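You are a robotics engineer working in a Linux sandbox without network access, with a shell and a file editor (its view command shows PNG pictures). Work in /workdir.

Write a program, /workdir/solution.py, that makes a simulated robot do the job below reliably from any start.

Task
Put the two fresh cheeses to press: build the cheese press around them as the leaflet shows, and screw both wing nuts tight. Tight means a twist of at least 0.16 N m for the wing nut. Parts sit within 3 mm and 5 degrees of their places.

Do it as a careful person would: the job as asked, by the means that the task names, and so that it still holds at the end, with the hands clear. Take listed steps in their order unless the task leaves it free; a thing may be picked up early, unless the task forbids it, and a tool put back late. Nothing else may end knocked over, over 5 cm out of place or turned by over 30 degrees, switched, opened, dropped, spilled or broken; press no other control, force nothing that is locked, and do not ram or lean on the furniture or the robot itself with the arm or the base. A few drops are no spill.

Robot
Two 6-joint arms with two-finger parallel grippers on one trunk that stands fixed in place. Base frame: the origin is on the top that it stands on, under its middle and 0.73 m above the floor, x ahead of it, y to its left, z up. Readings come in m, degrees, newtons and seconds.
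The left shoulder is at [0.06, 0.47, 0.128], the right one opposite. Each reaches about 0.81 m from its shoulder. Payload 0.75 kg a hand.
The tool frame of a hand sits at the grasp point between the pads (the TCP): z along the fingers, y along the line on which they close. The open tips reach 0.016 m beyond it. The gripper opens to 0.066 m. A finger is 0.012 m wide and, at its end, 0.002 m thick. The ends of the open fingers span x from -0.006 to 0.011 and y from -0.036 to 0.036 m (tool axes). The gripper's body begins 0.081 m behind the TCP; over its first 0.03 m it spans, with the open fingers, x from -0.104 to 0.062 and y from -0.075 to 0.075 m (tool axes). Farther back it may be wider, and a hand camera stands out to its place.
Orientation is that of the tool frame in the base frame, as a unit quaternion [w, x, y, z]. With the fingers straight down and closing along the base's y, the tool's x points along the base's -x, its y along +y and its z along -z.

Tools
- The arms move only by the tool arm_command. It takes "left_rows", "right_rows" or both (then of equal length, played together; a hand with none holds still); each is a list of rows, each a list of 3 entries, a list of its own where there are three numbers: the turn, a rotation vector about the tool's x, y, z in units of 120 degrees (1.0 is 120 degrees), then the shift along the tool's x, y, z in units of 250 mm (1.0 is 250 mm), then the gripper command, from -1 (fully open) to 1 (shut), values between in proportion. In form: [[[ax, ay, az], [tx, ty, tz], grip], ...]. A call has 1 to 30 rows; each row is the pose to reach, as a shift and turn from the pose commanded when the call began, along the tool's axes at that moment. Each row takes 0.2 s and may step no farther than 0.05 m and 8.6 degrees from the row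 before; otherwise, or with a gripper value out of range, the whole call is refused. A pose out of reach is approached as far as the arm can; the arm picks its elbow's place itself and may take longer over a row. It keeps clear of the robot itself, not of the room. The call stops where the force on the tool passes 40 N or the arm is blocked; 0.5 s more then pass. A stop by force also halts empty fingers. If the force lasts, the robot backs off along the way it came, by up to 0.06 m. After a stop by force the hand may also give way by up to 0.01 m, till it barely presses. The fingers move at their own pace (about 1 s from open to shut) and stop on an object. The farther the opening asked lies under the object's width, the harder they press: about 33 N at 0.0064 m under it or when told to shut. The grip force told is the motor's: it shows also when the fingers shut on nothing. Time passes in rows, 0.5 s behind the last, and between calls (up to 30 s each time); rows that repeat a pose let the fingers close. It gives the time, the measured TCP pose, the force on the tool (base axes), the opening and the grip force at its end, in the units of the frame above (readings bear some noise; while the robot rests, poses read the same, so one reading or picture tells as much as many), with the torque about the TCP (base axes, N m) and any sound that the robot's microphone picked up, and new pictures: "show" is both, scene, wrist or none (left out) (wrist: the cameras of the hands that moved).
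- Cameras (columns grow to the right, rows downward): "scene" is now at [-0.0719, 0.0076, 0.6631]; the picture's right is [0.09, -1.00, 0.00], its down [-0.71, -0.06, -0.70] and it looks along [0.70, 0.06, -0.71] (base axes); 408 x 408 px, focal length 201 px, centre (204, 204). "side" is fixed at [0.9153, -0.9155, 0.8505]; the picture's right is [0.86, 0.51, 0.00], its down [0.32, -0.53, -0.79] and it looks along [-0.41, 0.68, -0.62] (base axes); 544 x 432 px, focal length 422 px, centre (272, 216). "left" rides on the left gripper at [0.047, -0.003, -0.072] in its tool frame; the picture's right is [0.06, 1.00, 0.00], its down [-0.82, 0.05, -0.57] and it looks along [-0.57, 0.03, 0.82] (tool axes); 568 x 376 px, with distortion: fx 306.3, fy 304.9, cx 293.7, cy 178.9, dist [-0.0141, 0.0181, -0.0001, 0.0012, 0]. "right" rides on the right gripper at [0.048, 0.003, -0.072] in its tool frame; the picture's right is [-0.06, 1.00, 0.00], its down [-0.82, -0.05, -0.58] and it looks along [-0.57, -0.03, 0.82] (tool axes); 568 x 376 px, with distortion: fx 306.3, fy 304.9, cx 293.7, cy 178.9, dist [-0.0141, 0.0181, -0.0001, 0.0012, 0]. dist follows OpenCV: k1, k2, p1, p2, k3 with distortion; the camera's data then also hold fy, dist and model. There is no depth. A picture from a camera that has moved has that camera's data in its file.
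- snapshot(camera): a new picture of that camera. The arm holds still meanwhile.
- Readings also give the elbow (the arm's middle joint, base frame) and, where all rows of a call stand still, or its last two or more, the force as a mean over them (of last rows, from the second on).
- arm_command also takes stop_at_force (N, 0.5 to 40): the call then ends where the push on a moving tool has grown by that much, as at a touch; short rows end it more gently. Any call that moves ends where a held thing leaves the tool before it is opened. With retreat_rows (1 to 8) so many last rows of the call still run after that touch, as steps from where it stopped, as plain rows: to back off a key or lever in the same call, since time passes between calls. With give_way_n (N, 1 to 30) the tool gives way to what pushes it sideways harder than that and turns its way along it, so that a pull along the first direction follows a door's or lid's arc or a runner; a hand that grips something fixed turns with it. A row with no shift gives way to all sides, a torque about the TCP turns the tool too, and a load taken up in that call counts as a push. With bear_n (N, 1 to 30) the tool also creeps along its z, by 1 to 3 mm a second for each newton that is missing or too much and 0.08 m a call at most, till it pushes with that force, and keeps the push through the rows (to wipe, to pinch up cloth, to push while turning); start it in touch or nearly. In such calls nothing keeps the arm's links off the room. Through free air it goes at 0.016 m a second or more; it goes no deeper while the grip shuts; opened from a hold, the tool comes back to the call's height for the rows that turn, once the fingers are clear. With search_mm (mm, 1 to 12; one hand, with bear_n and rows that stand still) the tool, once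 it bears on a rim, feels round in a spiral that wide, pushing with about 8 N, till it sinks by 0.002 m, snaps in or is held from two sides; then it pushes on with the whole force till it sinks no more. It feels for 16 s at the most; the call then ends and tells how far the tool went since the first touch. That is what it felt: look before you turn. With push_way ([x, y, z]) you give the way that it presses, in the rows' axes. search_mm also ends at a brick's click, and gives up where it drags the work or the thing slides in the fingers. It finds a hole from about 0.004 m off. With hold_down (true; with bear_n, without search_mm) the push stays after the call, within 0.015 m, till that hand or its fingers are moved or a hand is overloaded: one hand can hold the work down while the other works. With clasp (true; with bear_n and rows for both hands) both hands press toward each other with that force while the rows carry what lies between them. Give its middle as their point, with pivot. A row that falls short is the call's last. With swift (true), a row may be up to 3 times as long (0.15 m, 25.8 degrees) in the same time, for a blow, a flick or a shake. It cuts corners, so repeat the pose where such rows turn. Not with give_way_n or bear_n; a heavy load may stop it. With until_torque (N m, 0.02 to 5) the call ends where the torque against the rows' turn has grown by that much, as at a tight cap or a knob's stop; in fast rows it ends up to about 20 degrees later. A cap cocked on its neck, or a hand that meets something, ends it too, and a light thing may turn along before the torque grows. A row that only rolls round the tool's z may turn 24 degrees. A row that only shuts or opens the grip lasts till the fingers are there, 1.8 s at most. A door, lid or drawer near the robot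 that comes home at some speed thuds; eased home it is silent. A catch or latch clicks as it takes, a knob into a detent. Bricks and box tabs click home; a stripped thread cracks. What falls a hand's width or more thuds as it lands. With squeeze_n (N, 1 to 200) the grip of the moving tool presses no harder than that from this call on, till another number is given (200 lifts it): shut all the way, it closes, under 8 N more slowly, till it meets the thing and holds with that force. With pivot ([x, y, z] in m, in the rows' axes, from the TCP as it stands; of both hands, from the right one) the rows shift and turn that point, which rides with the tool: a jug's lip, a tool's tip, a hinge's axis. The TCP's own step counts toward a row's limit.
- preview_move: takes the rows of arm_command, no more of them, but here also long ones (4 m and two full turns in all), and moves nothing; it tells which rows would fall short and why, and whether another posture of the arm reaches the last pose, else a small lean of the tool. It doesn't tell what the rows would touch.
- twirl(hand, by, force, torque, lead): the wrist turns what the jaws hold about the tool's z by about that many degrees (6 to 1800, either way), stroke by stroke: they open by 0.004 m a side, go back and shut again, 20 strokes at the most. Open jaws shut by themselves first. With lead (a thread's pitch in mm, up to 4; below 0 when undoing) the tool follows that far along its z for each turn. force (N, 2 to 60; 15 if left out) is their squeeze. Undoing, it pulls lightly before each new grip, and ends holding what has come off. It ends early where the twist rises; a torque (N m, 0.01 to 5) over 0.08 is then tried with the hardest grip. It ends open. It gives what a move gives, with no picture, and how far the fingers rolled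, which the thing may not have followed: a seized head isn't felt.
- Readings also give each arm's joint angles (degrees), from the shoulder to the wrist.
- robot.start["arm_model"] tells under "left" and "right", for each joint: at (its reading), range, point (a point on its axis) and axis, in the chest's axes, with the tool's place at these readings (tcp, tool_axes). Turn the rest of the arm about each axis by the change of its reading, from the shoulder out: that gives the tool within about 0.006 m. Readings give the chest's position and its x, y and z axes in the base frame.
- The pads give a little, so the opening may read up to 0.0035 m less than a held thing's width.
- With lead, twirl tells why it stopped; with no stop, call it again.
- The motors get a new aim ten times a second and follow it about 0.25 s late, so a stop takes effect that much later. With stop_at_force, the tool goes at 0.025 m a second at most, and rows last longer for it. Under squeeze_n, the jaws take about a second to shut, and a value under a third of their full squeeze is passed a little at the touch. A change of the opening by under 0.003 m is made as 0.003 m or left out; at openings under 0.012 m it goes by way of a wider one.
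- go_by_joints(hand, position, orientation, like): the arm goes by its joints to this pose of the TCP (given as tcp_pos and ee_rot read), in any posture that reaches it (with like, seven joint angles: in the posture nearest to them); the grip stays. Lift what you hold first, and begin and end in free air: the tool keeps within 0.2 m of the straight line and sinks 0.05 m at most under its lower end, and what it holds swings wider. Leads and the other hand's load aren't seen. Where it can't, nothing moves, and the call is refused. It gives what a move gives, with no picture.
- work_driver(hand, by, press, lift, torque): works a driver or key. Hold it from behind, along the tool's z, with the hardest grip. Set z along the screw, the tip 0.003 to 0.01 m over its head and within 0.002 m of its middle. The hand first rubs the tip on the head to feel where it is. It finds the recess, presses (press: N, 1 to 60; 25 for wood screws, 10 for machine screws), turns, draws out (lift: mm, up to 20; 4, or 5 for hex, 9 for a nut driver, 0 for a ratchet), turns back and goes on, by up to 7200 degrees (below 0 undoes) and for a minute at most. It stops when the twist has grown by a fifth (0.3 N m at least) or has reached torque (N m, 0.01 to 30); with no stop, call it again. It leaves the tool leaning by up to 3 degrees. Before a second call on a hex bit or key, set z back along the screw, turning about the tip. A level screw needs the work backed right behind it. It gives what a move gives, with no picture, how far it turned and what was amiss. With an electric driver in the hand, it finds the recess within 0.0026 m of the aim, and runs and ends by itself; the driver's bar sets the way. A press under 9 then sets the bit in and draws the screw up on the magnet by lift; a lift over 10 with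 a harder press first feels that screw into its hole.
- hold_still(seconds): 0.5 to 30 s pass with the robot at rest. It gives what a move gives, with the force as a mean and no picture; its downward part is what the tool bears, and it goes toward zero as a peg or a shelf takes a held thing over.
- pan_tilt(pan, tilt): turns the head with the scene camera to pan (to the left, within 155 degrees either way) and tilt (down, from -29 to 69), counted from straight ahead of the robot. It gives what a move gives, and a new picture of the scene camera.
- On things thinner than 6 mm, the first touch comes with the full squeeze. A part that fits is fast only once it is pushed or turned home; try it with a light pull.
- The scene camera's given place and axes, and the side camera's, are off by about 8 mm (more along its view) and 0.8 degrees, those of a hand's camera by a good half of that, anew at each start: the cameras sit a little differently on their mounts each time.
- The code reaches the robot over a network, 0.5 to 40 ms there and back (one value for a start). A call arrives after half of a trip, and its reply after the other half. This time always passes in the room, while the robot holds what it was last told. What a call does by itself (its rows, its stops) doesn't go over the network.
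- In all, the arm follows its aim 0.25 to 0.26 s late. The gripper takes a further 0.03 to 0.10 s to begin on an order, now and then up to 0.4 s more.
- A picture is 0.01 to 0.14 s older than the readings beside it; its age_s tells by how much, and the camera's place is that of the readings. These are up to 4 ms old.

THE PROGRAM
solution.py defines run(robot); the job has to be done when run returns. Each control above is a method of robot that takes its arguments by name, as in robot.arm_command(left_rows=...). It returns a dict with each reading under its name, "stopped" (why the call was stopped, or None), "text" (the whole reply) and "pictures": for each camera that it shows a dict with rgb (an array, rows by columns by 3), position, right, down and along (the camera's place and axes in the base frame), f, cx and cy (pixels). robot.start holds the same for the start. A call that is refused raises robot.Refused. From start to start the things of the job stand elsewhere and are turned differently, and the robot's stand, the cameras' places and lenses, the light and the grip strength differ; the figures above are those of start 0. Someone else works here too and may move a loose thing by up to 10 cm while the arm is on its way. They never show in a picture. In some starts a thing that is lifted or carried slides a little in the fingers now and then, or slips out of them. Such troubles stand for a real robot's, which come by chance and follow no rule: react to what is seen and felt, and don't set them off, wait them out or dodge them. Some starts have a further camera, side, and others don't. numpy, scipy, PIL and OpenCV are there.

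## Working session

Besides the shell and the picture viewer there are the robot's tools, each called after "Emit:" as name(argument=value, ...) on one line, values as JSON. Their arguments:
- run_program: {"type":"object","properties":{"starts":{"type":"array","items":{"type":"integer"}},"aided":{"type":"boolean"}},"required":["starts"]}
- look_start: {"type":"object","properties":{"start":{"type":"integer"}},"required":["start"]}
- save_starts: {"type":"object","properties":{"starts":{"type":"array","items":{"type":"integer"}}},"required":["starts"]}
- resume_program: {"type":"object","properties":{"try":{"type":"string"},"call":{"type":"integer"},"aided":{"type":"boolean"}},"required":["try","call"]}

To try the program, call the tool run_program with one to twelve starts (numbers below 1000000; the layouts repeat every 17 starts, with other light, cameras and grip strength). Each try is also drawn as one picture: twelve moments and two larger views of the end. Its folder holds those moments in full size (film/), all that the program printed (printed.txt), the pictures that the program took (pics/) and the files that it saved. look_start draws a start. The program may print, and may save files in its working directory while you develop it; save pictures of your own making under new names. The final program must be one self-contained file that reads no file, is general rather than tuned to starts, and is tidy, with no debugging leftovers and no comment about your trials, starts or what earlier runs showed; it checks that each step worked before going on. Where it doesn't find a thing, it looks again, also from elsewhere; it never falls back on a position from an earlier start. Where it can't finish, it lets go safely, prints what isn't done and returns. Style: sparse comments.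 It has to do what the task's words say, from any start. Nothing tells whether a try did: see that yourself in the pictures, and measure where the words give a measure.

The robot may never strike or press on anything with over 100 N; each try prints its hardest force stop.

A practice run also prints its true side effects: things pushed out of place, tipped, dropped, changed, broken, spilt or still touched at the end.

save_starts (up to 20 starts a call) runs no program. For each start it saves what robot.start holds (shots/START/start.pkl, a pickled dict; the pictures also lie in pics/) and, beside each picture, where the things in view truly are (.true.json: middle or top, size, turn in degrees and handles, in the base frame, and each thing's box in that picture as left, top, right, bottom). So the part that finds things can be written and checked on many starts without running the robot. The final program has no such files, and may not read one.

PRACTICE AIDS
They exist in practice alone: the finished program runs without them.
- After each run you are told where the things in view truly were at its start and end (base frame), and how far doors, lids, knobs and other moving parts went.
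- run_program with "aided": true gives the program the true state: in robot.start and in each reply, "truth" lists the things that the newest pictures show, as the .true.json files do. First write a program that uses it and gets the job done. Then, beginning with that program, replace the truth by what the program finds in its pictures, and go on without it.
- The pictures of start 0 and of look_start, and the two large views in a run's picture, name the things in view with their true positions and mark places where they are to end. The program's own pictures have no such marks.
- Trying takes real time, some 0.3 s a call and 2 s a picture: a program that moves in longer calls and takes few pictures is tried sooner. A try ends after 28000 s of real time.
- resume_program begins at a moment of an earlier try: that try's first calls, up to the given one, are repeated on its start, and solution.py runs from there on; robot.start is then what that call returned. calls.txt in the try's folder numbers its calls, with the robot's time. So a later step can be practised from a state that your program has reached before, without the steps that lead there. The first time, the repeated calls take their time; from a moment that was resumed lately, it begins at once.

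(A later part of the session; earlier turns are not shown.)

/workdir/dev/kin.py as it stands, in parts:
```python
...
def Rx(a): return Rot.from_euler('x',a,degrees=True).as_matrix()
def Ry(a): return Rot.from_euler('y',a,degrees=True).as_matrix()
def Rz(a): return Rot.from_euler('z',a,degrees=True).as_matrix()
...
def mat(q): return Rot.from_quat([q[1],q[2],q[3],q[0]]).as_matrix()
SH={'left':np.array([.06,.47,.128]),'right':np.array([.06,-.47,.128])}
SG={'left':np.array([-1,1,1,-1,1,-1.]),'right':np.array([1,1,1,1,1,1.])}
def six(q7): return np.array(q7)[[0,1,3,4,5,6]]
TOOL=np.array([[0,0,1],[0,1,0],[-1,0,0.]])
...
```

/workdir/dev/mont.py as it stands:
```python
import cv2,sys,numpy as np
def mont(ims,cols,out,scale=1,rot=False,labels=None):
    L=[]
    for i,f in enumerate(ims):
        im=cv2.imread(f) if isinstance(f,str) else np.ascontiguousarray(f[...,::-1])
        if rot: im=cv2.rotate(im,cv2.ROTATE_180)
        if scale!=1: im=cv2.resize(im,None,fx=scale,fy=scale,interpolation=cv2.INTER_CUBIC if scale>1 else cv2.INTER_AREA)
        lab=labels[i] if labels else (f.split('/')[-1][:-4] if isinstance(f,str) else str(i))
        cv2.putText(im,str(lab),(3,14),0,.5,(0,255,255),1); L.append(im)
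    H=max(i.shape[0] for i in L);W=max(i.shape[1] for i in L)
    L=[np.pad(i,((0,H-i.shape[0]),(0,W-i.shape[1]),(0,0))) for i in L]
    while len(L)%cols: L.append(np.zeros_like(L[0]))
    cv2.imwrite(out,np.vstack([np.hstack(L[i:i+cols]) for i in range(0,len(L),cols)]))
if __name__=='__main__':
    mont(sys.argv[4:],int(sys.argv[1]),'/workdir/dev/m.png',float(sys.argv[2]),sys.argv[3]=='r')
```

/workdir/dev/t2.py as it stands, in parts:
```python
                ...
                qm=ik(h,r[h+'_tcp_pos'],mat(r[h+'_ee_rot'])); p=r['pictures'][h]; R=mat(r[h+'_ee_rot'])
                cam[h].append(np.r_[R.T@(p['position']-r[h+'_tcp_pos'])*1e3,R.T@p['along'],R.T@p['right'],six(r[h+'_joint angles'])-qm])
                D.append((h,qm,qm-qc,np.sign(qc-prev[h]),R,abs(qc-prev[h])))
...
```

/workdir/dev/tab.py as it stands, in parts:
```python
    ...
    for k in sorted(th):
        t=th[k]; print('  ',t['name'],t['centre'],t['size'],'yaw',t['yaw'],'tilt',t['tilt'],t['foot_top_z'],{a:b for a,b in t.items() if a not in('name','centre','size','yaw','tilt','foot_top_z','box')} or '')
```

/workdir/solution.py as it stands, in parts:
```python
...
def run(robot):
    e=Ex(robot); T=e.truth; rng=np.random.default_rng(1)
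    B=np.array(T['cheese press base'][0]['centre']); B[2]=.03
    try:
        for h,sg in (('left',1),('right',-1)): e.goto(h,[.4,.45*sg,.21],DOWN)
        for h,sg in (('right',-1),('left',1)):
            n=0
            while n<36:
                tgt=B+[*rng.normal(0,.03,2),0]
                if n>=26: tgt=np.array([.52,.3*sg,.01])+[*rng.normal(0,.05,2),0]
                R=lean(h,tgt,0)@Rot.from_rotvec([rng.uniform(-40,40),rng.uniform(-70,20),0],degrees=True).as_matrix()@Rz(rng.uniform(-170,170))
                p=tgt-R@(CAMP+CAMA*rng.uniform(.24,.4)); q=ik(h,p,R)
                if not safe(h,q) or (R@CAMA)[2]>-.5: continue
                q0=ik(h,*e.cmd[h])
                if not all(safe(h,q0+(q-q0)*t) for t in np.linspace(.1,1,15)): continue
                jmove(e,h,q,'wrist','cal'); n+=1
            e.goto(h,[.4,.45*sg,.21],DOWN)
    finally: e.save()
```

View /workdir/dev/m.png

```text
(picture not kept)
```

```bash
cd /workdir; ls . dev runs; cat > dev/t3.py <<'E'
import sys; sys.path.insert(0,'/workdir/dev')
from ex import *
from mont import mont
import cv2
log=pickle.load(open(f'runs/007_start7/log.pkl','rb'))
P=[list(l['r']['pictures'].values())[0]['rgb'] for l in log if l.get('tag')=='cal']
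r=lambda i:np.ascontiguousarray(P[i][::-1,::-1])
mont([r(42)[30:300,100:400],r(30)[20:290,130:430]],2,'dev/m.png',2.6)
E
python3 dev/t3.py
```

```text
.:
dev
pics
runs
shots
solution.py
start0

dev:
__pycache__
ex.py
kin.py
m.png
mont.py
sides_a.png
sides_b.png
t1.py
t2.py
t3.py
tab.py

runs:
002_start1
003_start7
004_start7
005_start7
006_start7
007_start11
007_start7
007_start8
```

View /workdir/dev/m.png

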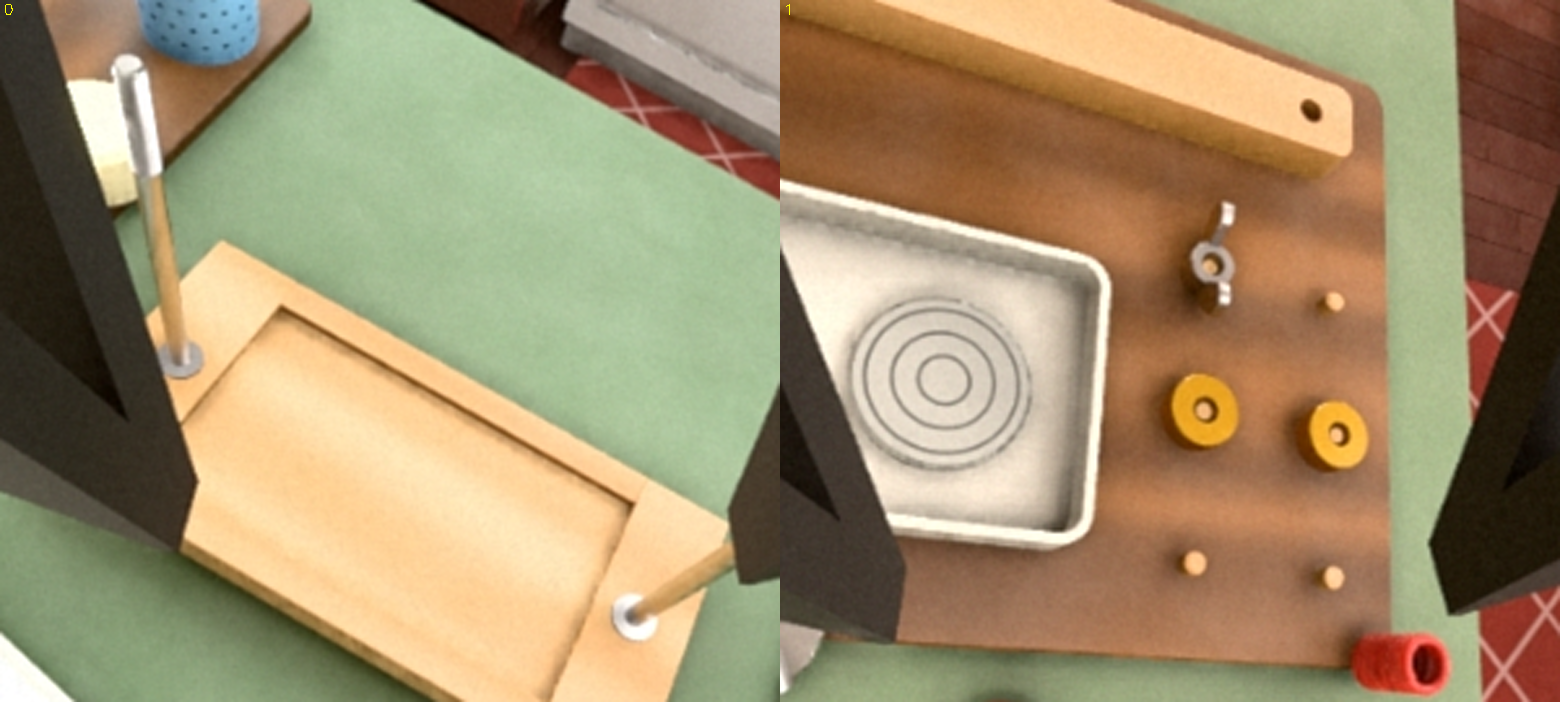

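```bash
mkdir -p /workdir/dev/src; cd /workdir/dev; cat > src/a_geom.py <<'E'
"""Builds the cheese press around the two cheeses and tightens its wing nuts."""
import cv2
import numpy as np
from scipy.spatial import ConvexHull
from scipy.spatial.transform import Rotation

MM = 0.001
X, Y, Z = np.eye(3)


class Trouble(Exception):
    """A step did not work."""


# ---------------------------------------------------------------- geometry

def unit(v):
    return v / (np.linalg.norm(v, axis=-1, keepdims=True) + 1e-12)


def norm(v):
    return float(np.linalg.norm(v))


def turn(rotvec):
    return cv2.Rodrigues(np.radians(np.asarray(rotvec, float)))[0]


def rotvec(R):
    return Rotation.from_matrix(R).as_rotvec(degrees=True)


def pose(p=(0, 0, 0), R=np.eye(3)):
    T = np.eye(4)
    T[:3, :3], T[:3, 3] = R, p
    return T


def flat(x, y, z=0.0, yaw=0.0):
    return pose((x, y, z), turn(Z * yaw))


def inv(T):
    return pose(-T[:3, :3].T @ T[:3, 3], T[:3, :3].T)


def apply(T, points):
    return np.asarray(points) @ T[:3, :3].T + T[:3, 3]


def shifted(T, shift):
    return pose(T[:3, 3] + shift, T[:3, :3])


def turned(T, rotation, about):
    R = turn(rotation)
    return pose(about + R @ (T[:3, 3] - about), R @ T[:3, :3])


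def blend(A, B, t):
    R = A[:3, :3] @ turn(t * rotvec(A[:3, :3].T @ B[:3, :3]))
    return pose((1 - t) * A[:3, 3] + t * B[:3, 3], R)


def angle(a, b):
    return float(np.degrees(np.arccos(np.clip(unit(a) @ unit(b), -1, 1))))


def heading(v):
    return float(np.degrees(np.arctan2(v[1], v[0])))


def wrap(a, period=360.0):
    return (a + period / 2) % period - period / 2


def turn_onto(a, b):
    return unit(np.cross(a, b)) * angle(a, b)


E
cat > src/b_shapes.py <<'E'
# ---------------------------------------------------------------- shapes

def ring(r, z, x=0.0, y=0.0, n=32):
    a = np.arange(n) * 2 * np.pi / n
    r = r * (1 + 1 / np.cos(np.pi / n)) / 2
    return np.c_[x + r * np.cos(a), y + r * np.sin(a), np.full(n, z)] * MM


def lathe(*profile, x=0.0, y=0.0):
    return np.vstack([ring(r, z, x, y) for r, z in profile])


def drum(r, z0, z1, x=0.0, y=0.0):
    return lathe((r, z0), (r, z1), x=x, y=y)


def slab(length, width, z0, z1, corner=0.0):
    dx, dy = length / 2 - corner, width / 2 - corner
    return np.vstack([ring(corner, z, sx * dx, sy * dy, 20)
                      for z in (z0, z1) for sx in (-1, 1) for sy in (-1, 1)])


class Hull:
    def __init__(self, points):
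        hull = ConvexHull(points)
        self.corners = points[hull.vertices]
        self.planes = np.unique(hull.equations.round(6), axis=0)
        face = np.repeat(np.arange(len(hull.simplices)), 3)
        k = np.tile(np.arange(3), len(hull.simplices))
        other = hull.neighbors[face, k]
        n1, n2 = hull.equations[face, :3], hull.equations[other, :3]
        bend = (n1 * n2).sum(1)
        keep = (face < other) & (bend < 0.9999)
        self.a = points[hull.simplices[face, (k + 1) % 3]][keep]
        self.b = points[hull.simplices[face, (k + 2) % 3]][keep]
        self.n1, self.n2, self.sharp = n1[keep], n2[keep], bend[keep] < 0.5
        self.centre = (points.min(0) + points.max(0)) / 2
        self.radius = np.linalg.norm(points - self.centre, axis=1).max()

    def span(self, eye, rays, grow):
        """The stretch of each ray (0 at the eye, 1 at its end) that lies inside."""
        height = self.planes[:, :3] @ eye + self.planes[:, 3] - grow
        rate = rays @ self.planes[:, :3].T
        t = -height / np.where(np.abs(rate) < 1e-12, 1e-12, rate)
        return np.where(rate < 0, t, 0).max(1), np.where(rate >= 0, t, 1).min(1).clip(max=1)

    def depth(self, points):
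        return (points @ self.planes[:, :3].T + self.planes[:, 3]).max(-1)


class Solid(Hull):
    """A convex body of one material, less its convex hollows."""

    def __init__(self, skin, points, *hollows):
        super().__init__(points)
        self.skin, self.hollows = skin, [Hull(h) for h in hollows]

    def hides(self, eye, points):
        rays = points - eye
        length = np.linalg.norm(rays, axis=1)
        off = np.linalg.norm(np.cross(rays, self.centre - eye), axis=1) / length
        hidden = off < self.radius
        near = rays[hidden]
        t0, t1 = self.span(eye, near, -0.15 * MM)
        inside = t1 - t0
        for hollow in self.hollows:
            h0, h1 = hollow.span(eye, near, 0.15 * MM)
            inside -= np.clip(np.minimum(t1, h1) - np.maximum(t0, h0), 0, None)
        hidden[hidden] = inside * length[hidden] > 0.1 * MM
        return hidden

    def outline(self, eye, spacing):
        """Points on the outline and the sharp edges: place, direction, outward side, is outline."""
        found = []
        for hull in [self] + self.hollows:
            front1 = ((eye - hull.a) * hull.n1).sum(1) > 0
            front2 = ((eye - hull.a) * hull.n2).sum(1) > 0
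            if hull is self:
                rim = front1 != front2
                use, side = rim | (hull.sharp & front1), hull.n1 + hull.n2
            else:
                use = hull.sharp & (self.depth(hull.a) > -1e-5) & (self.depth(hull.b) > -1e-5)
                side = -np.where(np.abs(hull.n1[:, 2:]) < 0.5, hull.n1, hull.n2)
                rim = ((eye - hull.a) * side).sum(1) < 0
            a, along = hull.a[use], (hull.b - hull.a)[use]
            ends = np.r_[0, np.cumsum(np.linalg.norm(along, axis=1))]
            at = np.arange(spacing / 2, ends[-1], spacing)
            i = np.searchsorted(ends, at) - 1
            t = (at - ends[i]) / (ends[i + 1] - ends[i])
            found.append((a[i] + along[i] * t[:, None], unit(along[i]), side[use][i], rim[use][i]))
        return [np.concatenate(column) for column in zip(*found)]


E
cat > geo.py <<'E'
from lib import *
G=dict(bh=22,rl=174,rw=94,rd=4,rx=105,rr=4,rt=161,wr=9,wh=1.5,bl=250,bw=120,
 pc=10,pw=3,pf=2,dr=25,dx=40,dh=5,pl=170,pb=90,ph=18,
 barc=5,hr=5,hx=105,barl=240,barw=30,barh=18,hi=27,ho=30,hh=48,cr=25.5,cc=3,ch=30,fr=26,fh=8,kr=9,kh=36,so=10,si=6.5,sh=30,co=12,ci=4.5,coh=10,tc=12,th=10,tl=240,tw=300)
def model(name,g=G):
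    globals().update({'_'+k:v for k,v in g.items()})
    if name=='cheese press base':
        return [Solid('wood',slab(_bl,_bw,0,_bh),slab(_rl,_rw,_bh-_rd,_bh))]+[Solid('steel',drum(_rr,_bh,_rt,s*_rx)) for s in(-1,1)]+[Solid('steel',drum(_wr,_bh,_bh+_wh,s*_rx)) for s in(-1,1)]
    if name=='whey pan':
        return [Solid('steel',slab(_pl,_pb,0,_ph,_pc),slab(_pl-2*_pw,_pb-2*_pw,_pf,_ph,_pc-_pw))]+[Solid('steel',drum(_dr,_pf,_dh,s*_dx)) for s in(-1,1)]
    if name=='press bar': return [Solid('wood',slab(_barl,_barw,0,_barh,_barc),*[drum(_hr,0,_barh,s*_hx) for s in(-1,1)])]
    if name=='cheese hoop': return [Solid('blue',drum(_ho,0,_hh),drum(_hi,0,_hh))]
    if name=='fresh cheese': return [Solid('cream',lathe((_cr,0),(_cr,_ch-_cc),(_cr-_cc,_ch)))]
    if name=='cheese follower': return [Solid('wood',drum(_fr,0,_fh)),Solid('wood',drum(_kr,_fh,_kh))]
    if name=='press spring': return [Solid('red',drum(_so,0,_sh),drum(_si,0,_sh))]
    if name=='spring collar': return [Solid('brass',drum(_co,0,_coh),drum(_ci,0,_coh))]
    if 'board' in name: return [Solid('tray',slab(_tl,_tw,0,_th,_tc))]
OWN={'cheese press base':'bh rl rw rx rr rt wr wh bl bw','whey pan':'pc pw dr dx dh pl pb ph','press bar':'barc hr hx barl barw barh','cheese hoop':'hi ho hh','fresh cheese':'cr cc ch','cheese follower':'fr fh kr kh','press spring':'so si sh','spring collar':'co ci coh'}
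class Cam:
    def __init__(s,pic):
        s.rgb=pic['rgb']; s.f=np.array([pic['f'],pic.get('fy',pic['f'])]); s.c=np.array([pic['cx'],pic['cy']])-.5; s.d=pic.get('dist',np.zeros(5))
        M=np.c_[pic['right'],pic['down'],pic['along']]; U,_,V=np.linalg.svd(M); s.T=pose(pic['position'],U@V); s.T0=s.T.copy()
        im=cv2.GaussianBlur(s.rgb.astype(np.float32),(0,0),.7); s.im=im
        s.gx=cv2.Sobel(im,cv2.CV_32F,1,0,ksize=1)/2; s.gy=cv2.Sobel(im,cv2.CV_32F,0,1,ksize=1)/2
        dark=(im.max(2)<105)&(im.max(2)-im.min(2)<30)
        s.free=~cv2.dilate(cv2.morphologyEx(dark.astype(np.uint8),cv2.MORPH_OPEN,np.ones((7,7))),np.ones((9,9))).astype(bool)
    def proj(s,P):
        x=P[:,:2]/np.maximum(P[:,2:],1e-3); r2=np.minimum((x*x).sum(1,keepdims=True),2); k1,k2,p1,p2,_=s.d; xy=x[:,:1]*x[:,1:]
        x=x*(1+k1*r2+k2*r2*r2)+2*xy*[p1,p2]+(r2+2*x*x)*[p2,p1]
        return x*s.f+s.c
    def pix(s,P): return s.proj(apply(inv(s.T),P))
def edges(cam,scene,which=None,px=5):
    out=[]
    for k,(n,M,T) in enumerate(scene):
        if which is not None and k not in which: continue
        eye=apply(inv(T),cam.T[:3,3])
        for S in M:
            p,t,side,rim=S.outline(eye,px*norm(eye-S.centre)/300)
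            out.append((apply(T,p),t@T[:3,:3].T,rim,np.full(len(p),k)))
    P,Tn,rim,K=[np.concatenate(c) for c in zip(*out)]
    u=cam.pix(P); H,W=cam.free.shape
    ok=(u>4).all(1)&(u[:,0]<W-5)&(u[:,1]<H-5)&(apply(inv(cam.T),P)[:,2]>.02)
    ok[ok]=cam.free[u[ok,1].round().astype(int),u[ok,0].round().astype(int)]
    for n,M,T in scene:
        I=inv(T); eye=apply(I,cam.T[:3,3])
        for S in M:
            if ok.any(): ok[ok]=~S.hides(eye,apply(I,P[ok]))
    P,Tn,rim,K,u=P[ok],Tn[ok],rim[ok],K[ok],u[ok]
    d=unit(cam.pix(P+Tn*1e-4)-u); return P,u,d[:,::-1]*[1,-1],rim,K
def strength(cam,u,n):
    m=u.astype(np.float32); sh=m.shape[:-1]; m=m.reshape(sh[0],-1,2)
    g=cv2.remap(cam.gx,m,None,cv2.INTER_LINEAR)*n[:,None,None,0]+cv2.remap(cam.gy,m,None,cv2.INTER_LINEAR)*n[:,None,None,1]
    return np.linalg.norm(g,axis=2).reshape(sh)
def search(cam,u,n,R):
    s=np.arange(-R,R+.1,.5); g=strength(cam,u[:,None]+s[None,:,None]*n[:,None],n)
    pk=(g[:,1:-1]>=g[:,2:])&(g[:,1:-1]>=g[:,:-2]); sc=np.where(pk,np.sqrt(g[:,1:-1])*np.exp(-.5*(s[1:-1]/R*1.3)**2),0); i=sc.argmax(1)+1; r=np.arange(len(u))
    i2=np.clip(i,2,len(s)-3); a,b,c=g[r,i2-2],g[r,i2],g[r,i2+2]
    off=s[i2]+np.clip((a-c)/(2*np.minimum(a-2*b+c,-1e-3)),-.5,.5)
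    return off,np.where(sc.max(1)>0,g[r,i],0)
def fitcam(cam,scene,Rs=(8,6,4,3,2.5,2.5)):
    for R in Rs:
        P,u,n,rim,K=edges(cam,scene)
        if len(P)<30: return None
        off,g=search(cam,u,n,R); w0=np.clip((g-4)/12,0,1)*np.where(rim,1,.3)
        Pc=apply(inv(cam.T),P); J=np.zeros((len(P),6))
        for k in range(6):
            d=np.eye(6)[k]; J[:,k]=((cam.proj(apply(inv(pose(d[:3]*1e-4,turn(d[3:]*.01))),Pc))-u)*n).sum(1)*(10 if k<3 else 100)
        x=np.zeros(6)
        for it in range(8):
            r=off-J@x; w=w0/(1+(r/(R/6))**2)**2; Hs=J.T@(J*w[:,None]); x=np.linalg.solve(Hs+np.diag([.01]*3+[.05]*3),J.T@(w*off))
        cam.T=cam.T@pose(x[:3]*1e-3,turn(x[3:]))
    cam.H=Hs
    return float((w0*(abs(r)<.7)).sum()/np.where(rim,1,.3).sum()),float(np.sqrt((w*r*r).sum()/w.sum())),len(P)
def coarse(cam,scene):
    best=(0,); T0=cam.T.copy(); c2=Cam.__new__(Cam); c2.gx=cv2.GaussianBlur(cam.gx,(0,0),2);c2.gy=cv2.GaussianBlur(cam.gy,(0,0),2)
    sh=np.stack(np.meshgrid(np.arange(-36,37,3),np.arange(-36,37,3)),-1).reshape(-1,2)
    for roll in range(-6,7,2):
        cam.T=T0@pose(R=turn(Z*roll)); P,u,n,rim,K=edges(cam,scene,px=9)
        if len(P)<10: continue
        sc=(np.minimum(strength(c2,u[:,None]+sh[None],n),8)*np.where(rim,1,.3)[:,None]).mean(0); i=sc.argmax()
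        if sc[i]>best[0]: best=(sc[i],cam.T@pose(R=turn(np.degrees([sh[i,1]/340,-sh[i,0]/340,0]))))
    cam.T=best[1] if len(best)>1 else T0
def draw(cam,scene,S=2):
    im=cv2.resize(cam.rgb,None,fx=S,fy=S,interpolation=cv2.INTER_CUBIC); P,u,n,rim,K=edges(cam,scene,px=3)
    for p,r in zip(u,rim): cv2.circle(im,tuple(np.round((p+.5)*S-.5).astype(int)),0 if S<2 else 1,(255,0,255) if r else (0,0,255),-1)
    return im
def truthscene(log,g=G):
    th={}
    for l in log:
        for t in l['r'].get('truth') or []: th[(t['name'],round(t['centre'][0],2),round(t['centre'][1],2))]=t
    return [(t['name'],model(t['name'],g),flat(*t['centre'][:2],t['foot_top_z'][0],t['yaw'])) for t in th.values() if t['tilt']==0 and model(t['name'],g)]
E
cat > build.sh <<'E'
cd /workdir/dev; cat src/*.py > lib.py
E
sh build.sh; cat > t4.py <<'E'
import pickle,sys
from geo import *
from mont import mont
log=pickle.load(open('../runs/007_start7/log.pkl','rb')); sc=truthscene(log); print([s[0] for s in sc])
L=[l for l in log if l.get('tag')=='cal']; ims=[]
for i in (3,15,30,42,54,66):
    cam=Cam(list(L[i]['r']['pictures'].values())[0]); coarse(cam,sc); print(i,fitcam(cam,sc),np.round(rotvec((inv(cam.T0)@cam.T)[:3,:3]),2),np.round((inv(cam.T0)@cam.T)[:3,3]*1e3,1)); ims.append(draw(cam,sc,1.5))
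mont(ims[2:],2,'m.png',1,True)
E
time python3 t4.py
```

```text
['cheese press base', 'whey pan', 'press bar', 'cheese hoop', 'fresh cheese', 'cheese follower', 'press spring', 'spring collar', 'fresh cheese', 'cheese follower', 'spring collar', 'cheese hoop board', 'press bar board']
3 (0.627657382188466, 0.18129898612690676, 507) [ 0.66  0.38 -1.32] [ 1.5  4.  -0.5]
15 (0.6142539520996485, 0.23015017108696204, 710) [ 0.02  0.35 -1.38] [ 1.7 -0.3 -0.4]
30 (0.6468327531514627, 0.20808858029547536, 549) [ 0.68 -0.05 -1.36] [ 3.2  2.8 -1.3]
42 (0.45688491310977714, 0.2627642450556587, 674) [-1.31 -1.39 -0.31] [  0.6 -13.7   1.4]
54 (0.49887638128803335, 0.23848933480554196, 730) [ 0.35 -2.17 -0.04] [ 11.1 -10.8   0.8]
66 (0.6302848095451004, 0.20542151361830482, 474) [-0.58 -1.9  -0.45] [ 3.  -9.5  0.1]
real	0m2.169s
user	0m1.873s
sys	0m0.294s
```

View /workdir/dev/m.png

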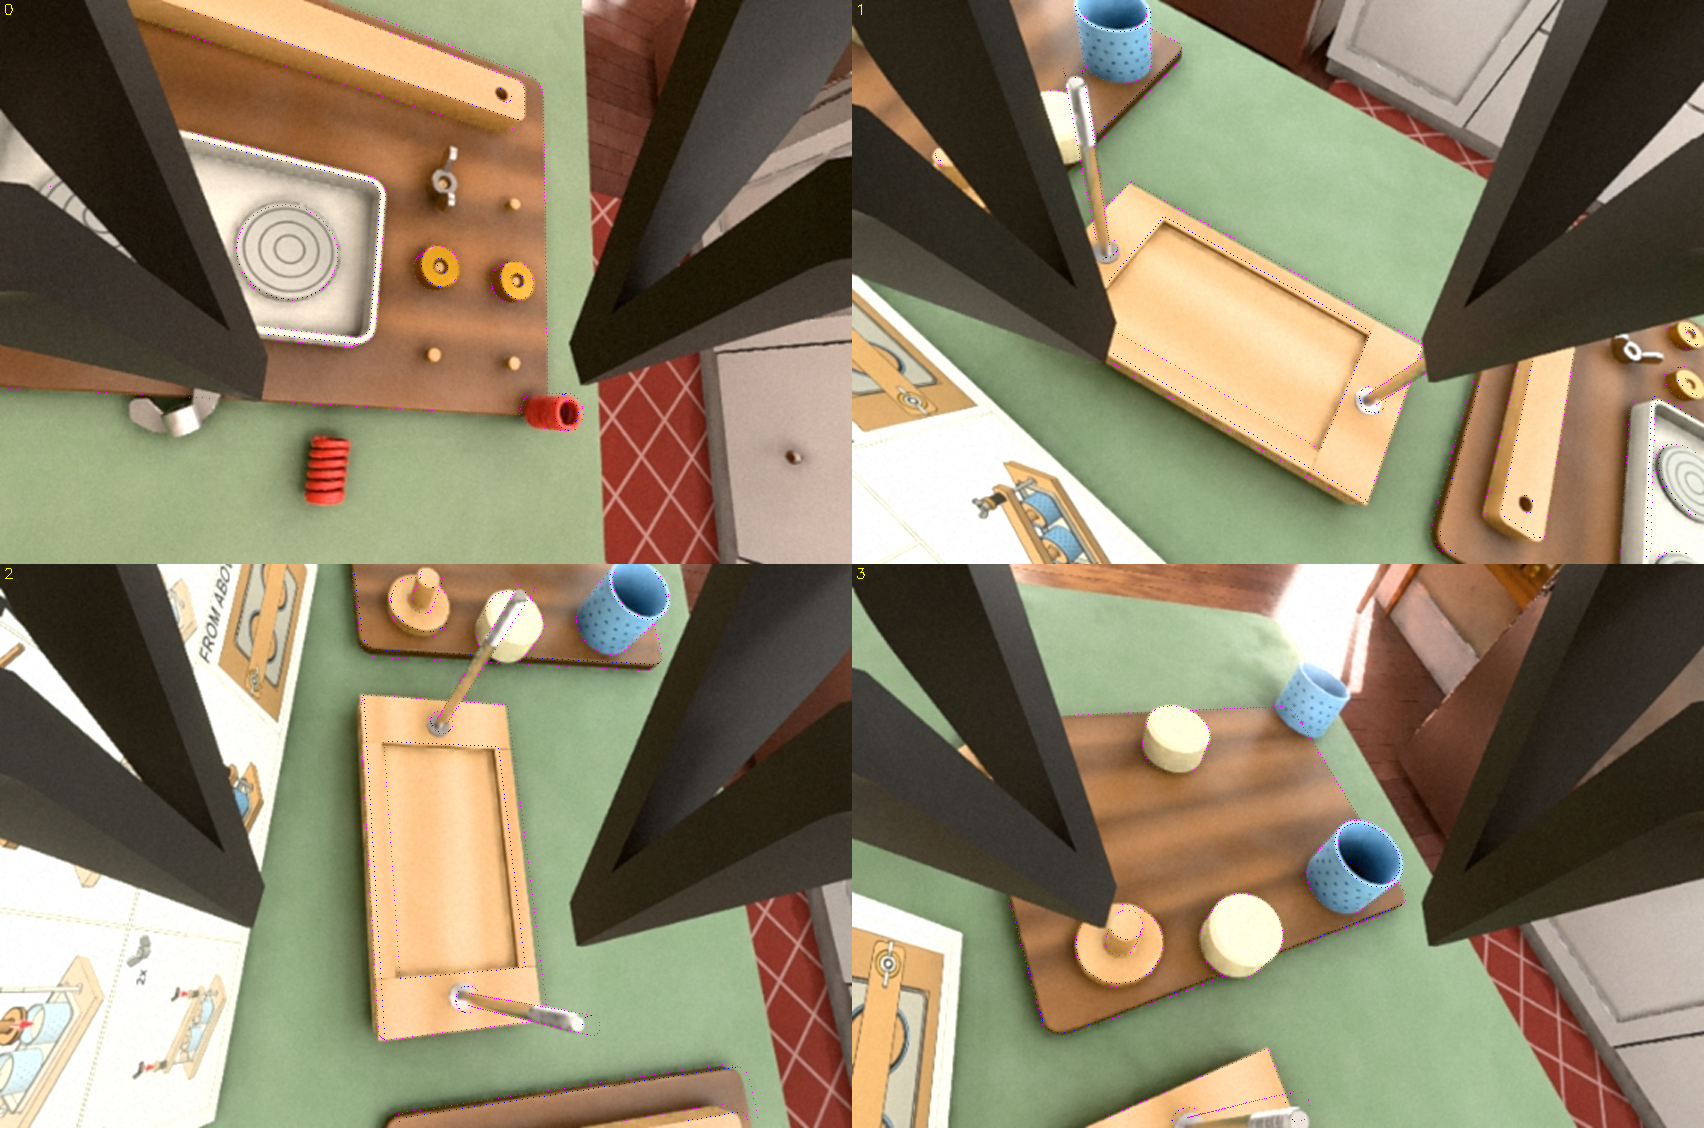

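```bash
cd /workdir/dev; cat > t5.py <<'E'
import pickle,sys,json
from geo import *
from scipy.spatial import cKDTree
g=dict(G); g.update(rx=103,rt=159,bh=20)
OWN['board']='tc th tl tw'
own=lambda n:OWN['board' if 'board' in n else n].split()
data=[]
for run in ('007_start7','007_start8','007_start11'):
    log=pickle.load(open(f'../runs/{run}/log.pkl','rb')); sc=truthscene(log,g); cams=[]
    for l in log:
        if l.get('tag')!='cal': continue
        h,p=list(l['r']['pictures'].items())[0]; cam=Cam(p); coarse(cam,sc); f=fitcam(cam,sc)
        cam.h=h; cam.r={k:v for k,v in l['r'].items() if k!='pictures'}; cam.cmd=l['cmd'][h]; del cam.im
        cam.gx=cam.gx.astype(np.float16);cam.gy=cam.gy.astype(np.float16)
        if f and f[0]>.35 and f[2]>250: cams.append(cam)
    print(run,len(cams)); data.append([sc,cams,[s[2].copy() for s in sc]]); del log
keys=list(g); ng=len(keys)+1; off0=[]; n=ng
for d in data: off0.append(n); n+=3*len(d[0])
bias=0
for it,R in enumerate((4,3,3,2.5,2.5,2.5)):
    H=np.eye(n)*.5; b=np.zeros(n); back=[]; tot=[]
    pert={}
    for (sc,cams,T0),o in zip(data,off0):
        sc[:]=[(nm,model(nm,g),T) for nm,M,T in sc]
        for k,(nm,M,T) in enumerate(sc):
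            for key in own(nm):
                if (nm,key) not in pert: pert[nm,key]=model(nm,{**g,key:g[key]+.05})
            e=np.r_[(T[:2,3]-T0[k][:2,3])*1e3,rotvec(T[:3,:3]@T0[k][:3,:3].T)[2]]; i=o+3*k+np.arange(3); H[i,i]+=10; b[i]-=10*e
        for cam in cams:
            gx,gy=cam.gx,cam.gy; cam.gx=gx.astype(np.float32);cam.gy=gy.astype(np.float32)
            P,u,nn,rim,K=edges(cam,sc); off,gs=search(cam,u,nn,R)
            m=(u+nn*off[:,None]).round().astype(int).clip(0,[567,375]); sgn=np.sign((cam.gx[m[:,1],m[:,0]].sum(1)*nn[:,0]+cam.gy[m[:,1],m[:,0]].sum(1)*nn[:,1]))
            cam.gx,cam.gy=gx,gy
            off=off-bias*sgn
            w=np.clip((gs-4)/12,0,1)*np.where(rim,1,.3)/(1+(off/(R/4))**2)**2
            Pc=apply(inv(cam.T),P); Jc=np.zeros((len(P),6)); J=np.zeros((len(P),n)); J[:,ng-1]=sgn
            for k in range(6):
                d=np.eye(6)[k]; Jc[:,k]=((cam.proj(apply(inv(pose(d[:3]*1e-4,turn(d[3:]*.01))),Pc))-u)*nn).sum(1)*(10 if k<3 else 100)
            for k,(nm,M,T) in enumerate(sc):
                s=K==k
                if not s.any(): continue
                f=lambda Q:((cam.pix(Q)-u[s])*nn[s]).sum(1)
                J[s,o+3*k]=f(P[s]+X*1e-4)*10;J[s,o+3*k+1]=f(P[s]+Y*1e-4)*10;J[s,o+3*k+2]=f(apply(turned(np.eye(4),Z*.01,T[:3,3]),P[s]))*100
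                eye=apply(inv(T),cam.T[:3,3]); Pl=apply(inv(T),P[s])
                def corr(Mp):
                    V0=np.vstack([np.r_[h.corners] for S in M for h in [S]+S.hollows]);V1=np.vstack([h.corners for S in Mp for h in [S]+S.hollows])
                    return V0,V1
                A=np.vstack([h.a for S in M for h in [S]+S.hollows]);B=np.vstack([h.b for S in M for h in [S]+S.hollows])
                t=np.clip(((Pl[:,None]-A)*(B-A)).sum(2)/((B-A)**2).sum(1),0,1); dd=np.linalg.norm(A+t[...,None]*(B-A)-Pl[:,None],axis=2); e=dd.argmin(1); t=t[np.arange(len(e)),e][:,None]
                for key in own(nm):
                    V=np.vstack([h.corners for S in pert[nm,key] for h in [S]+S.hollows]); tr=cKDTree(V)
                    Q=V[tr.query(A[e])[1]]*(1-t)+V[tr.query(B[e])[1]]*t
                    J[s,keys.index(key)]=f(apply(T,Q))*20
            Hcc=Jc.T@(Jc*w[:,None])+np.eye(6)*.02; Hcg=Jc.T@(J*w[:,None]); bc=Jc.T@(w*off); Hi=np.linalg.inv(Hcc)
            H+=J.T@(J*w[:,None])-Hcg.T@Hi@Hcg; b+=J.T@(w*off)-Hcg.T@Hi@bc; back.append((cam,Hi,Hcg,bc)); cam.H=Hcc; cam.q=(w*(abs(off)<.7)).sum()/len(w); tot.append([(w*off**2).sum(),w.sum()])
    for k in 'bl bw barl pl tw ho hh'.split(): i=keys.index(k); H[i,i]+=3e3; b[i]-=3e3*(g[k]-G[k])
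    x=np.linalg.solve(H,b)*1.2
    for i,k in enumerate(keys): g[k]+=x[i]
    bias+=x[ng-1]
    for (sc,cams,T0),o in zip(data,off0):
        for k in range(len(sc)): e=x[o+3*k:o+3*k+3]; sc[k]=(sc[k][0],sc[k][1],shifted(turned(sc[k][2],Z*e[2],sc[k][2][:3,3]),[e[0]*1e-3,e[1]*1e-3,0]))
    for cam,Hi,Hcg,bc in back: e=Hi@(bc-Hcg@x); cam.T=cam.T@pose(e[:3]*1e-3,turn(e[3:]))
    tot=np.sum(tot,0); print(it,np.sqrt(tot[0]/tot[1]),tot[1],bias,flush=True)
print({k:round(float(v),1) for k,v in g.items()})
pickle.dump([[dict(h=c.h,r=c.r,cmd=c.cmd,T=c.T,T0=c.T0,H=c.H,q=c.q) for c in d[1]] for d in data],open('cams.pkl','wb'))
pickle.dump((g,[[(s[0],s[2]) for s in d[0]] for d in data]),open('geom.pkl','wb'))
E
time python3 t5.py
```

```text
007_start7 72
007_start8 62
007_start11 64
0 0.41743157751641646 56452.424311442854 -0.00033862098962881307
1 0.31031799970693147 56046.18190552177 0.004266591170047214
2 0.29838616262914713 57918.122736557205 0.012430473733044869
3 0.26037477687437405 55115.878765812595 0.01623946426655205
4 0.256793827066471 55739.28857491479 0.019982472009154824
5 0.2546436236792244 56179.63813259777 0.023043140820390332
{'bh': 21.4, 'rl': 172.2, 'rw': 92.7, 'rd': 4.0, 'rx': 102.1, 'rr': 3.8, 'rt': 159.0, 'wr': 9.0, 'wh': 2.1, 'bl': 250.0, 'bw': 120.0, 'pc': 10.1, 'pw': 3.2, 'pf': 2.0, 'dr': 24.8, 'dx': 39.3, 'dh': 5.5, 'pl': 170.0, 'pb': 90.0, 'ph': 17.1, 'barc': 6.3, 'hr': 4.4, 'hx': 102.1, 'barl': 240.0, 'barw': 30.2, 'barh': 17.0, 'hi': 27.4, 'ho': 30.1, 'hh': 48.0, 'cr': 25.4, 'cc': 2.7, 'ch': 29.0, 'fr': 26.1, 'fh': 8.0, 'kr': 8.8, 'kh': 34.2, 'so': 9.2, 'si': 6.0, 'sh': 28.2, 'co': 12.1, 'ci': 4.0, 'coh': 9.0, 'tc': 12.2, 'th': 7.9, 'tl': 240.3, 'tw': 300.0}
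real	1m18.532s
user	1m49.497s
sys	0m5.963s
```

```bash
cd /workdir/dev; cat > t6.py <<'E'
import pickle,sys
from geo import *
import kin
from kin import SH,SG,six,mat,Rx,Ry,Rz,TOOL
from scipy.optimize import least_squares
np.set_printoptions(suppress=True,linewidth=200,precision=2)
D=pickle.load(open('cams.pkl','rb'))
def fk(h,q,L=(.05955,.3,.3,.2,0,0,0)):
    a=np.asarray(q)*SG[h]
    R=Rz(a[0])@Ry(a[1]); p=SH[h]+L[4:7]+R@[L[0],0,L[1]]
    R=R@Ry(a[2]-90); p=p+R@[L[2],0,0]
    R=R@Rx(a[3])@Ry(a[4])@Rx(a[5]); p=p+R@[L[3],0,0]
    return pose(p,R@TOOL)
MOUNT={}
for h in SH:
    C=[c for d in D for c in d if c['h']==h]
    f=lambda x:np.concatenate([(fk(h,six(c['r'][h+'_joint angles']),x)[:3,3]-c['r'][h+'_tcp_pos'])*1e3 for c in C])
    s=least_squares(f,[.06,.3,.3,.2,0,0,0]); print(h,s.x*1e3,s.fun.std())
    E=[inv(fk(h,six(c['r'][h+'_joint angles'])))@c['T0'] for c in C]
    p=np.array([e[:3,3] for e in E])*1e3; r=np.array([rotvec(e[:3,:3]) for e in E]); print('  mount',p.mean(0),p.std(0),r.mean(0),r.std(0))
    E=[inv(pose(c['r'][h+'_tcp_pos'],mat(c['r'][h+'_ee_rot'])))@c['T0'] for c in C]
    p2=np.array([e[:3,3] for e in E])*1e3; r2=np.array([rotvec(e[:3,:3]) for e in E]); print('  mount',p2.mean(0),p2.std(0),r2.mean(0),r2.std(0))
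    MOUNT[h]=pose(p.mean(0)/1e3,turn(r.mean(0)))
def dq(h,q,x):
    T=fk(h,q); az=np.radians(q[0]*SG[h][0]); er=np.array([np.cos(az),np.sin(az),0]); a=np.radians(q[1]);b=np.radians(q[1]+q[2])
    z=T[:3,2]@er
    t2=np.sin(b)+.25*z; t1=1.3*np.sin(a+.2)+t2
    return x[:6]+np.array([0,x[12]*t1,x[13]*t2,0,x[14]*z,0])
for d in D:
  for h in SH:
    C=[c for c in d if c['h']==h and c['q']>.3]
    def res(x,raw=False):
        out=[]
        for c in C:
            q=six(c['r'][h+'_joint angles']); E=inv(fk(h,q))@c['T0']
            T=fk(h,q+dq(h,q,x))@E@pose(x[6:9]*1e-3,turn(x[9:12])); e=inv(c['T'])@T; e=np.r_[e[:3,3]*1e3,rotvec(e[:3,:3])]
            S=np.linalg.inv(c['H'])*2+np.diag([.3]*3+[.01]*3)
            out.append(e if raw else np.linalg.solve(np.linalg.cholesky(S),e))
        return np.array(out) if raw else np.r_[np.concatenate(out),x/np.array([3]*6+[4]*3+[1]*3+[3]*3)]
    s=least_squares(res,np.zeros(15),loss='soft_l1'); r=res(s.x,True)
    print(h,len(C),'off',s.x[:6],'mount',s.x[6:12],'flex',s.x[12:],'\n    res',np.median(abs(r),0)*1.48,'before',np.median(abs(res(s.x*0,True)),0)*1.48)
E
python3 t6.py
```

```text
left [ 59.45 299.95 299.97 199.61   0.11  -0.11  -0.09] 0.2705039971981857
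  mount [ 47.67  -2.86 -72.18] [0.44 0.46 0.35] [-28.13 -26.48  83.6 ] [0.09 0.09 0.07]
  mount [ 47.68  -2.8  -71.94] [0.4  0.42 0.24] [-28.1  -26.45  83.65] [0.09 0.09 0.07]
right [ 59.6  299.77 299.98 199.68   0.02   0.06   0.2 ] 0.2666794781736083
  mount [ 47.74   2.72 -72.41] [0.86 0.92 0.55] [-26.89 -28.57  90.31] [0.09 0.09 0.07]
  mount [ 47.76   2.68 -72.16] [0.83 0.88 0.49] [-26.87 -28.53  90.27] [0.09 0.09 0.07]
left 35 off [ 0.69 -1.63  0.79 -1.01 -1.91 -0.21] mount [ 0.54 -2.35  2.03  0.56  0.05 -0.43] flex [ 0.6   0.34 -0.03] 
    res [1.9  1.66 0.96 0.32 0.29 0.12] before [4.6  5.52 4.1  1.79 1.69 0.64]
right 35 off [ 0.07 -0.59  0.95 -0.22 -0.13 -1.53] mount [ 3.22  2.16  1.58  0.37 -0.5  -0.04] flex [ 0.16 -0.62  0.23] 
    res [0.91 1.04 0.64 0.15 0.16 0.11] before [2.53 3.57 1.18 0.56 0.6  2.17]
left 36 off [ 0.1  -1.71  1.68  0.51 -1.72 -0.1 ] mount [ 0.59 -1.5   3.01  0.4   0.   -0.4 ] flex [ 0.45 -0.35  0.17] 
    res [1.96 1.55 0.89 0.14 0.15 0.16] before [3.5  2.93 2.55 1.68 1.29 0.77]
right 19 off [ 1.14  0.66 -1.24 -3.51  0.34 -1.09] mount [-0.92  3.07 10.07 -0.09 -0.17 -0.36] flex [-0.05  0.66 -0.11] 
    res [1.1  0.89 1.3  0.14 0.15 0.07] before [ 7.78  3.58 14.27  2.03  3.43  4.51]
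left 13 off [-0.18 -0.58  0.85  0.45 -0.13  1.55] mount [ 0.57 -1.49 17.86  0.08  0.25 -0.09] flex [ 0.16 -0.54  0.09] 
    res [1.15 1.38 1.02 0.19 0.15 0.17] before [ 3.88  1.56 25.16  0.53  2.22  2.53]
right 35 off [ 1.02 -1.44  1.68 -1.79 -2.05 -0.27] mount [ 5.38  4.72 -2.16  0.54 -0.18  0.57] flex [ 0.43 -0.76  0.24] 
    res [3.12 2.74 0.9  0.32 0.27 0.17] before [5.97 8.37 3.18 2.4  1.74 1.39]
```

```bash
cd /workdir/dev; python3 - <<'E'
s=open('geo.py').read()
i=s.index('G=dict('); j=s.index('def model')
s=s[:i]+"""G=dict(bh=22,rl=172,rw=92,rd=4,rx=102,rr=3.9,rt=160,wr=9,wh=2,bl=250,bw=120,
 pc=10,pw=3,pf=2,dr=25,dx=39.5,dh=6,pl=170,pb=90,ph=18,
 barc=6,hr=4.5,hx=102,barl=240,barw=30,barh=18,hi=27.2,ho=30,hh=48,cr=25.4,cc=2.7,ch=30,fr=26,fh=9,kr=9,kh=35.5,so=9.6,si=6.2,sh=29.5,co=12,ci=4.3,coh=10,tc=12,th=9,tl=240,tw=300)
"""+s[j:]
open('geo.py','w').write(s)
s=open('t6.py').read()
open('kc.py','w').write(s[:s.index("MOUNT={}")].replace('.3,.2,0,0,0','.3,.1997,0,0,0')+s[s.index('def dq'):s.index('for d in D:\n  for h')])
E
cat > t7.py <<'E'
from kc import *
geo=pickle.load(open('geom.pkl','rb'))[1]; out=[]
for ri,run in enumerate(('007_start7','007_start8','007_start11')):
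    log=pickle.load(open(f'../runs/{run}/log.pkl','rb')); sc=[(n,model(n),T) for n,T in geo[ri]]
    for h in SH:
        cams=[]; prev=None
        for l in log[1:]:
            if l.get('tag')!='cal' or h not in l['r']['pictures']: continue
            cam=Cam(l['r']['pictures'][h]); cam.r={k:v for k,v in l['r'].items() if k!='pictures'}; cam.q=six(cam.r[h+'_joint angles']); cam.cmd=kin.ik(h,*l['cmd'][h]); cam.dir=np.sign(cam.q-prev) if prev is not None else np.zeros(6); prev=cam.q
            coarse(cam,sc); cam.fit=fitcam(cam,sc) or (0,0,0); cams.append(cam)
        def pred(c,x): return fk(h,c.q+dq(h,c.q,x))@inv(fk(h,c.q))@c.T0@pose(x[6:9]*1e-3,turn(x[9:12]))
        def res(x,C):
            o=[]
            for c in C:
                e=inv(c.T)@pred(c,x); e=np.r_[e[:3,3]*1e3,rotvec(e[:3,:3])]; S=np.linalg.inv(c.H)*2+np.diag([.3]*3+[.01]*3); o.append(np.linalg.solve(np.linalg.cholesky(S),e))
            return np.r_[np.concatenate(o),x/np.array([2]*6+[3]*3+[.5]*3+[.5]*3)]
        x=np.zeros(15)
        for it in range(3):
            C=sorted([c for c in cams if c.fit[2]>250],key=lambda c:-c.fit[0])[:12+12*it]
            x=least_squares(res,x,loss='cauchy',args=(C,)).x
            for c in cams:
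                T,f,H=c.T,c.fit,getattr(c,'H',None); c.T=pred(c,x); c.fit=fitcam(c,sc,(6,4,3,2.5,2.5)) or (0,0,0)
                if c.fit[0]<f[0]-.03: c.T,c.fit,c.H=T,f,H
        print(run,h,x,np.round([c.fit[0] for c in cams],2)[::3],flush=True)
        out.append((h,x,[dict(q=c.q,T=c.T,T0=c.T0,H=c.H,fit=c.fit,dir=c.dir,cmd=c.cmd,r=c.r) for c in cams if c.fit[0]>.45 and c.fit[2]>250]))
pickle.dump(out,open('cams2.pkl','wb'))
E
time python3 t7.py
```

```text
007_start7 left [ 0.65 -1.63  0.88 -0.97 -1.87  0.05  1.19 -2.02  1.9   0.58 -0.14 -0.19  0.59  0.22 -0.01] [0.78 0.82 0.76 0.76 0.81 0.69 0.76 0.83 0.8  0.78 0.76 0.68]
007_start7 right [ 0.06 -0.59  0.61 -0.2  -0.07 -1.33  2.92  2.22  1.17  0.36 -0.39 -0.2   0.17 -0.34  0.14] [0.73 0.8  0.73 0.72 0.83 0.69 0.8  0.77 0.74 0.7  0.79 0.73]
007_start8 left [ 0.16 -1.59  1.18  0.47 -1.62  0.22  0.7  -0.96  2.43  0.45 -0.17 -0.2   0.44 -0.02  0.03] [0.73 0.85 0.7  0.7  0.85 0.84 0.75 0.82 0.83 0.73 0.67 0.62]
007_start8 right [ 1.13  0.76 -0.82 -3.49  0.22 -1.14 -0.74  2.98  9.79 -0.09 -0.19 -0.31 -0.1   0.25  0.1 ] [0.77 0.82 0.78 0.84 0.74 0.89 0.74 0.8  0.8  0.83 0.77 0.85]
007_start11 left [-0.17 -0.36  0.34  0.43 -0.09  1.63  0.49 -1.34 17.8   0.1   0.22  0.02  0.06 -0.18  0.14] [0.68 0.74 0.78 0.78 0.76 0.79 0.77 0.79 0.83 0.62 0.7  0.67]
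007_start11 right [ 1.04 -1.48  1.46 -1.84 -1.92  0.24  4.9   5.14 -1.99  0.59  0.14  0.18  0.43 -0.64  0.21] [0.79 0.81 0.8  0.76 0.73 0.81 0.82 0.72 0.67 0.71 0.7  0.7 ]
real	1m16.960s
user	1m17.547s
sys	0m2.346s
```

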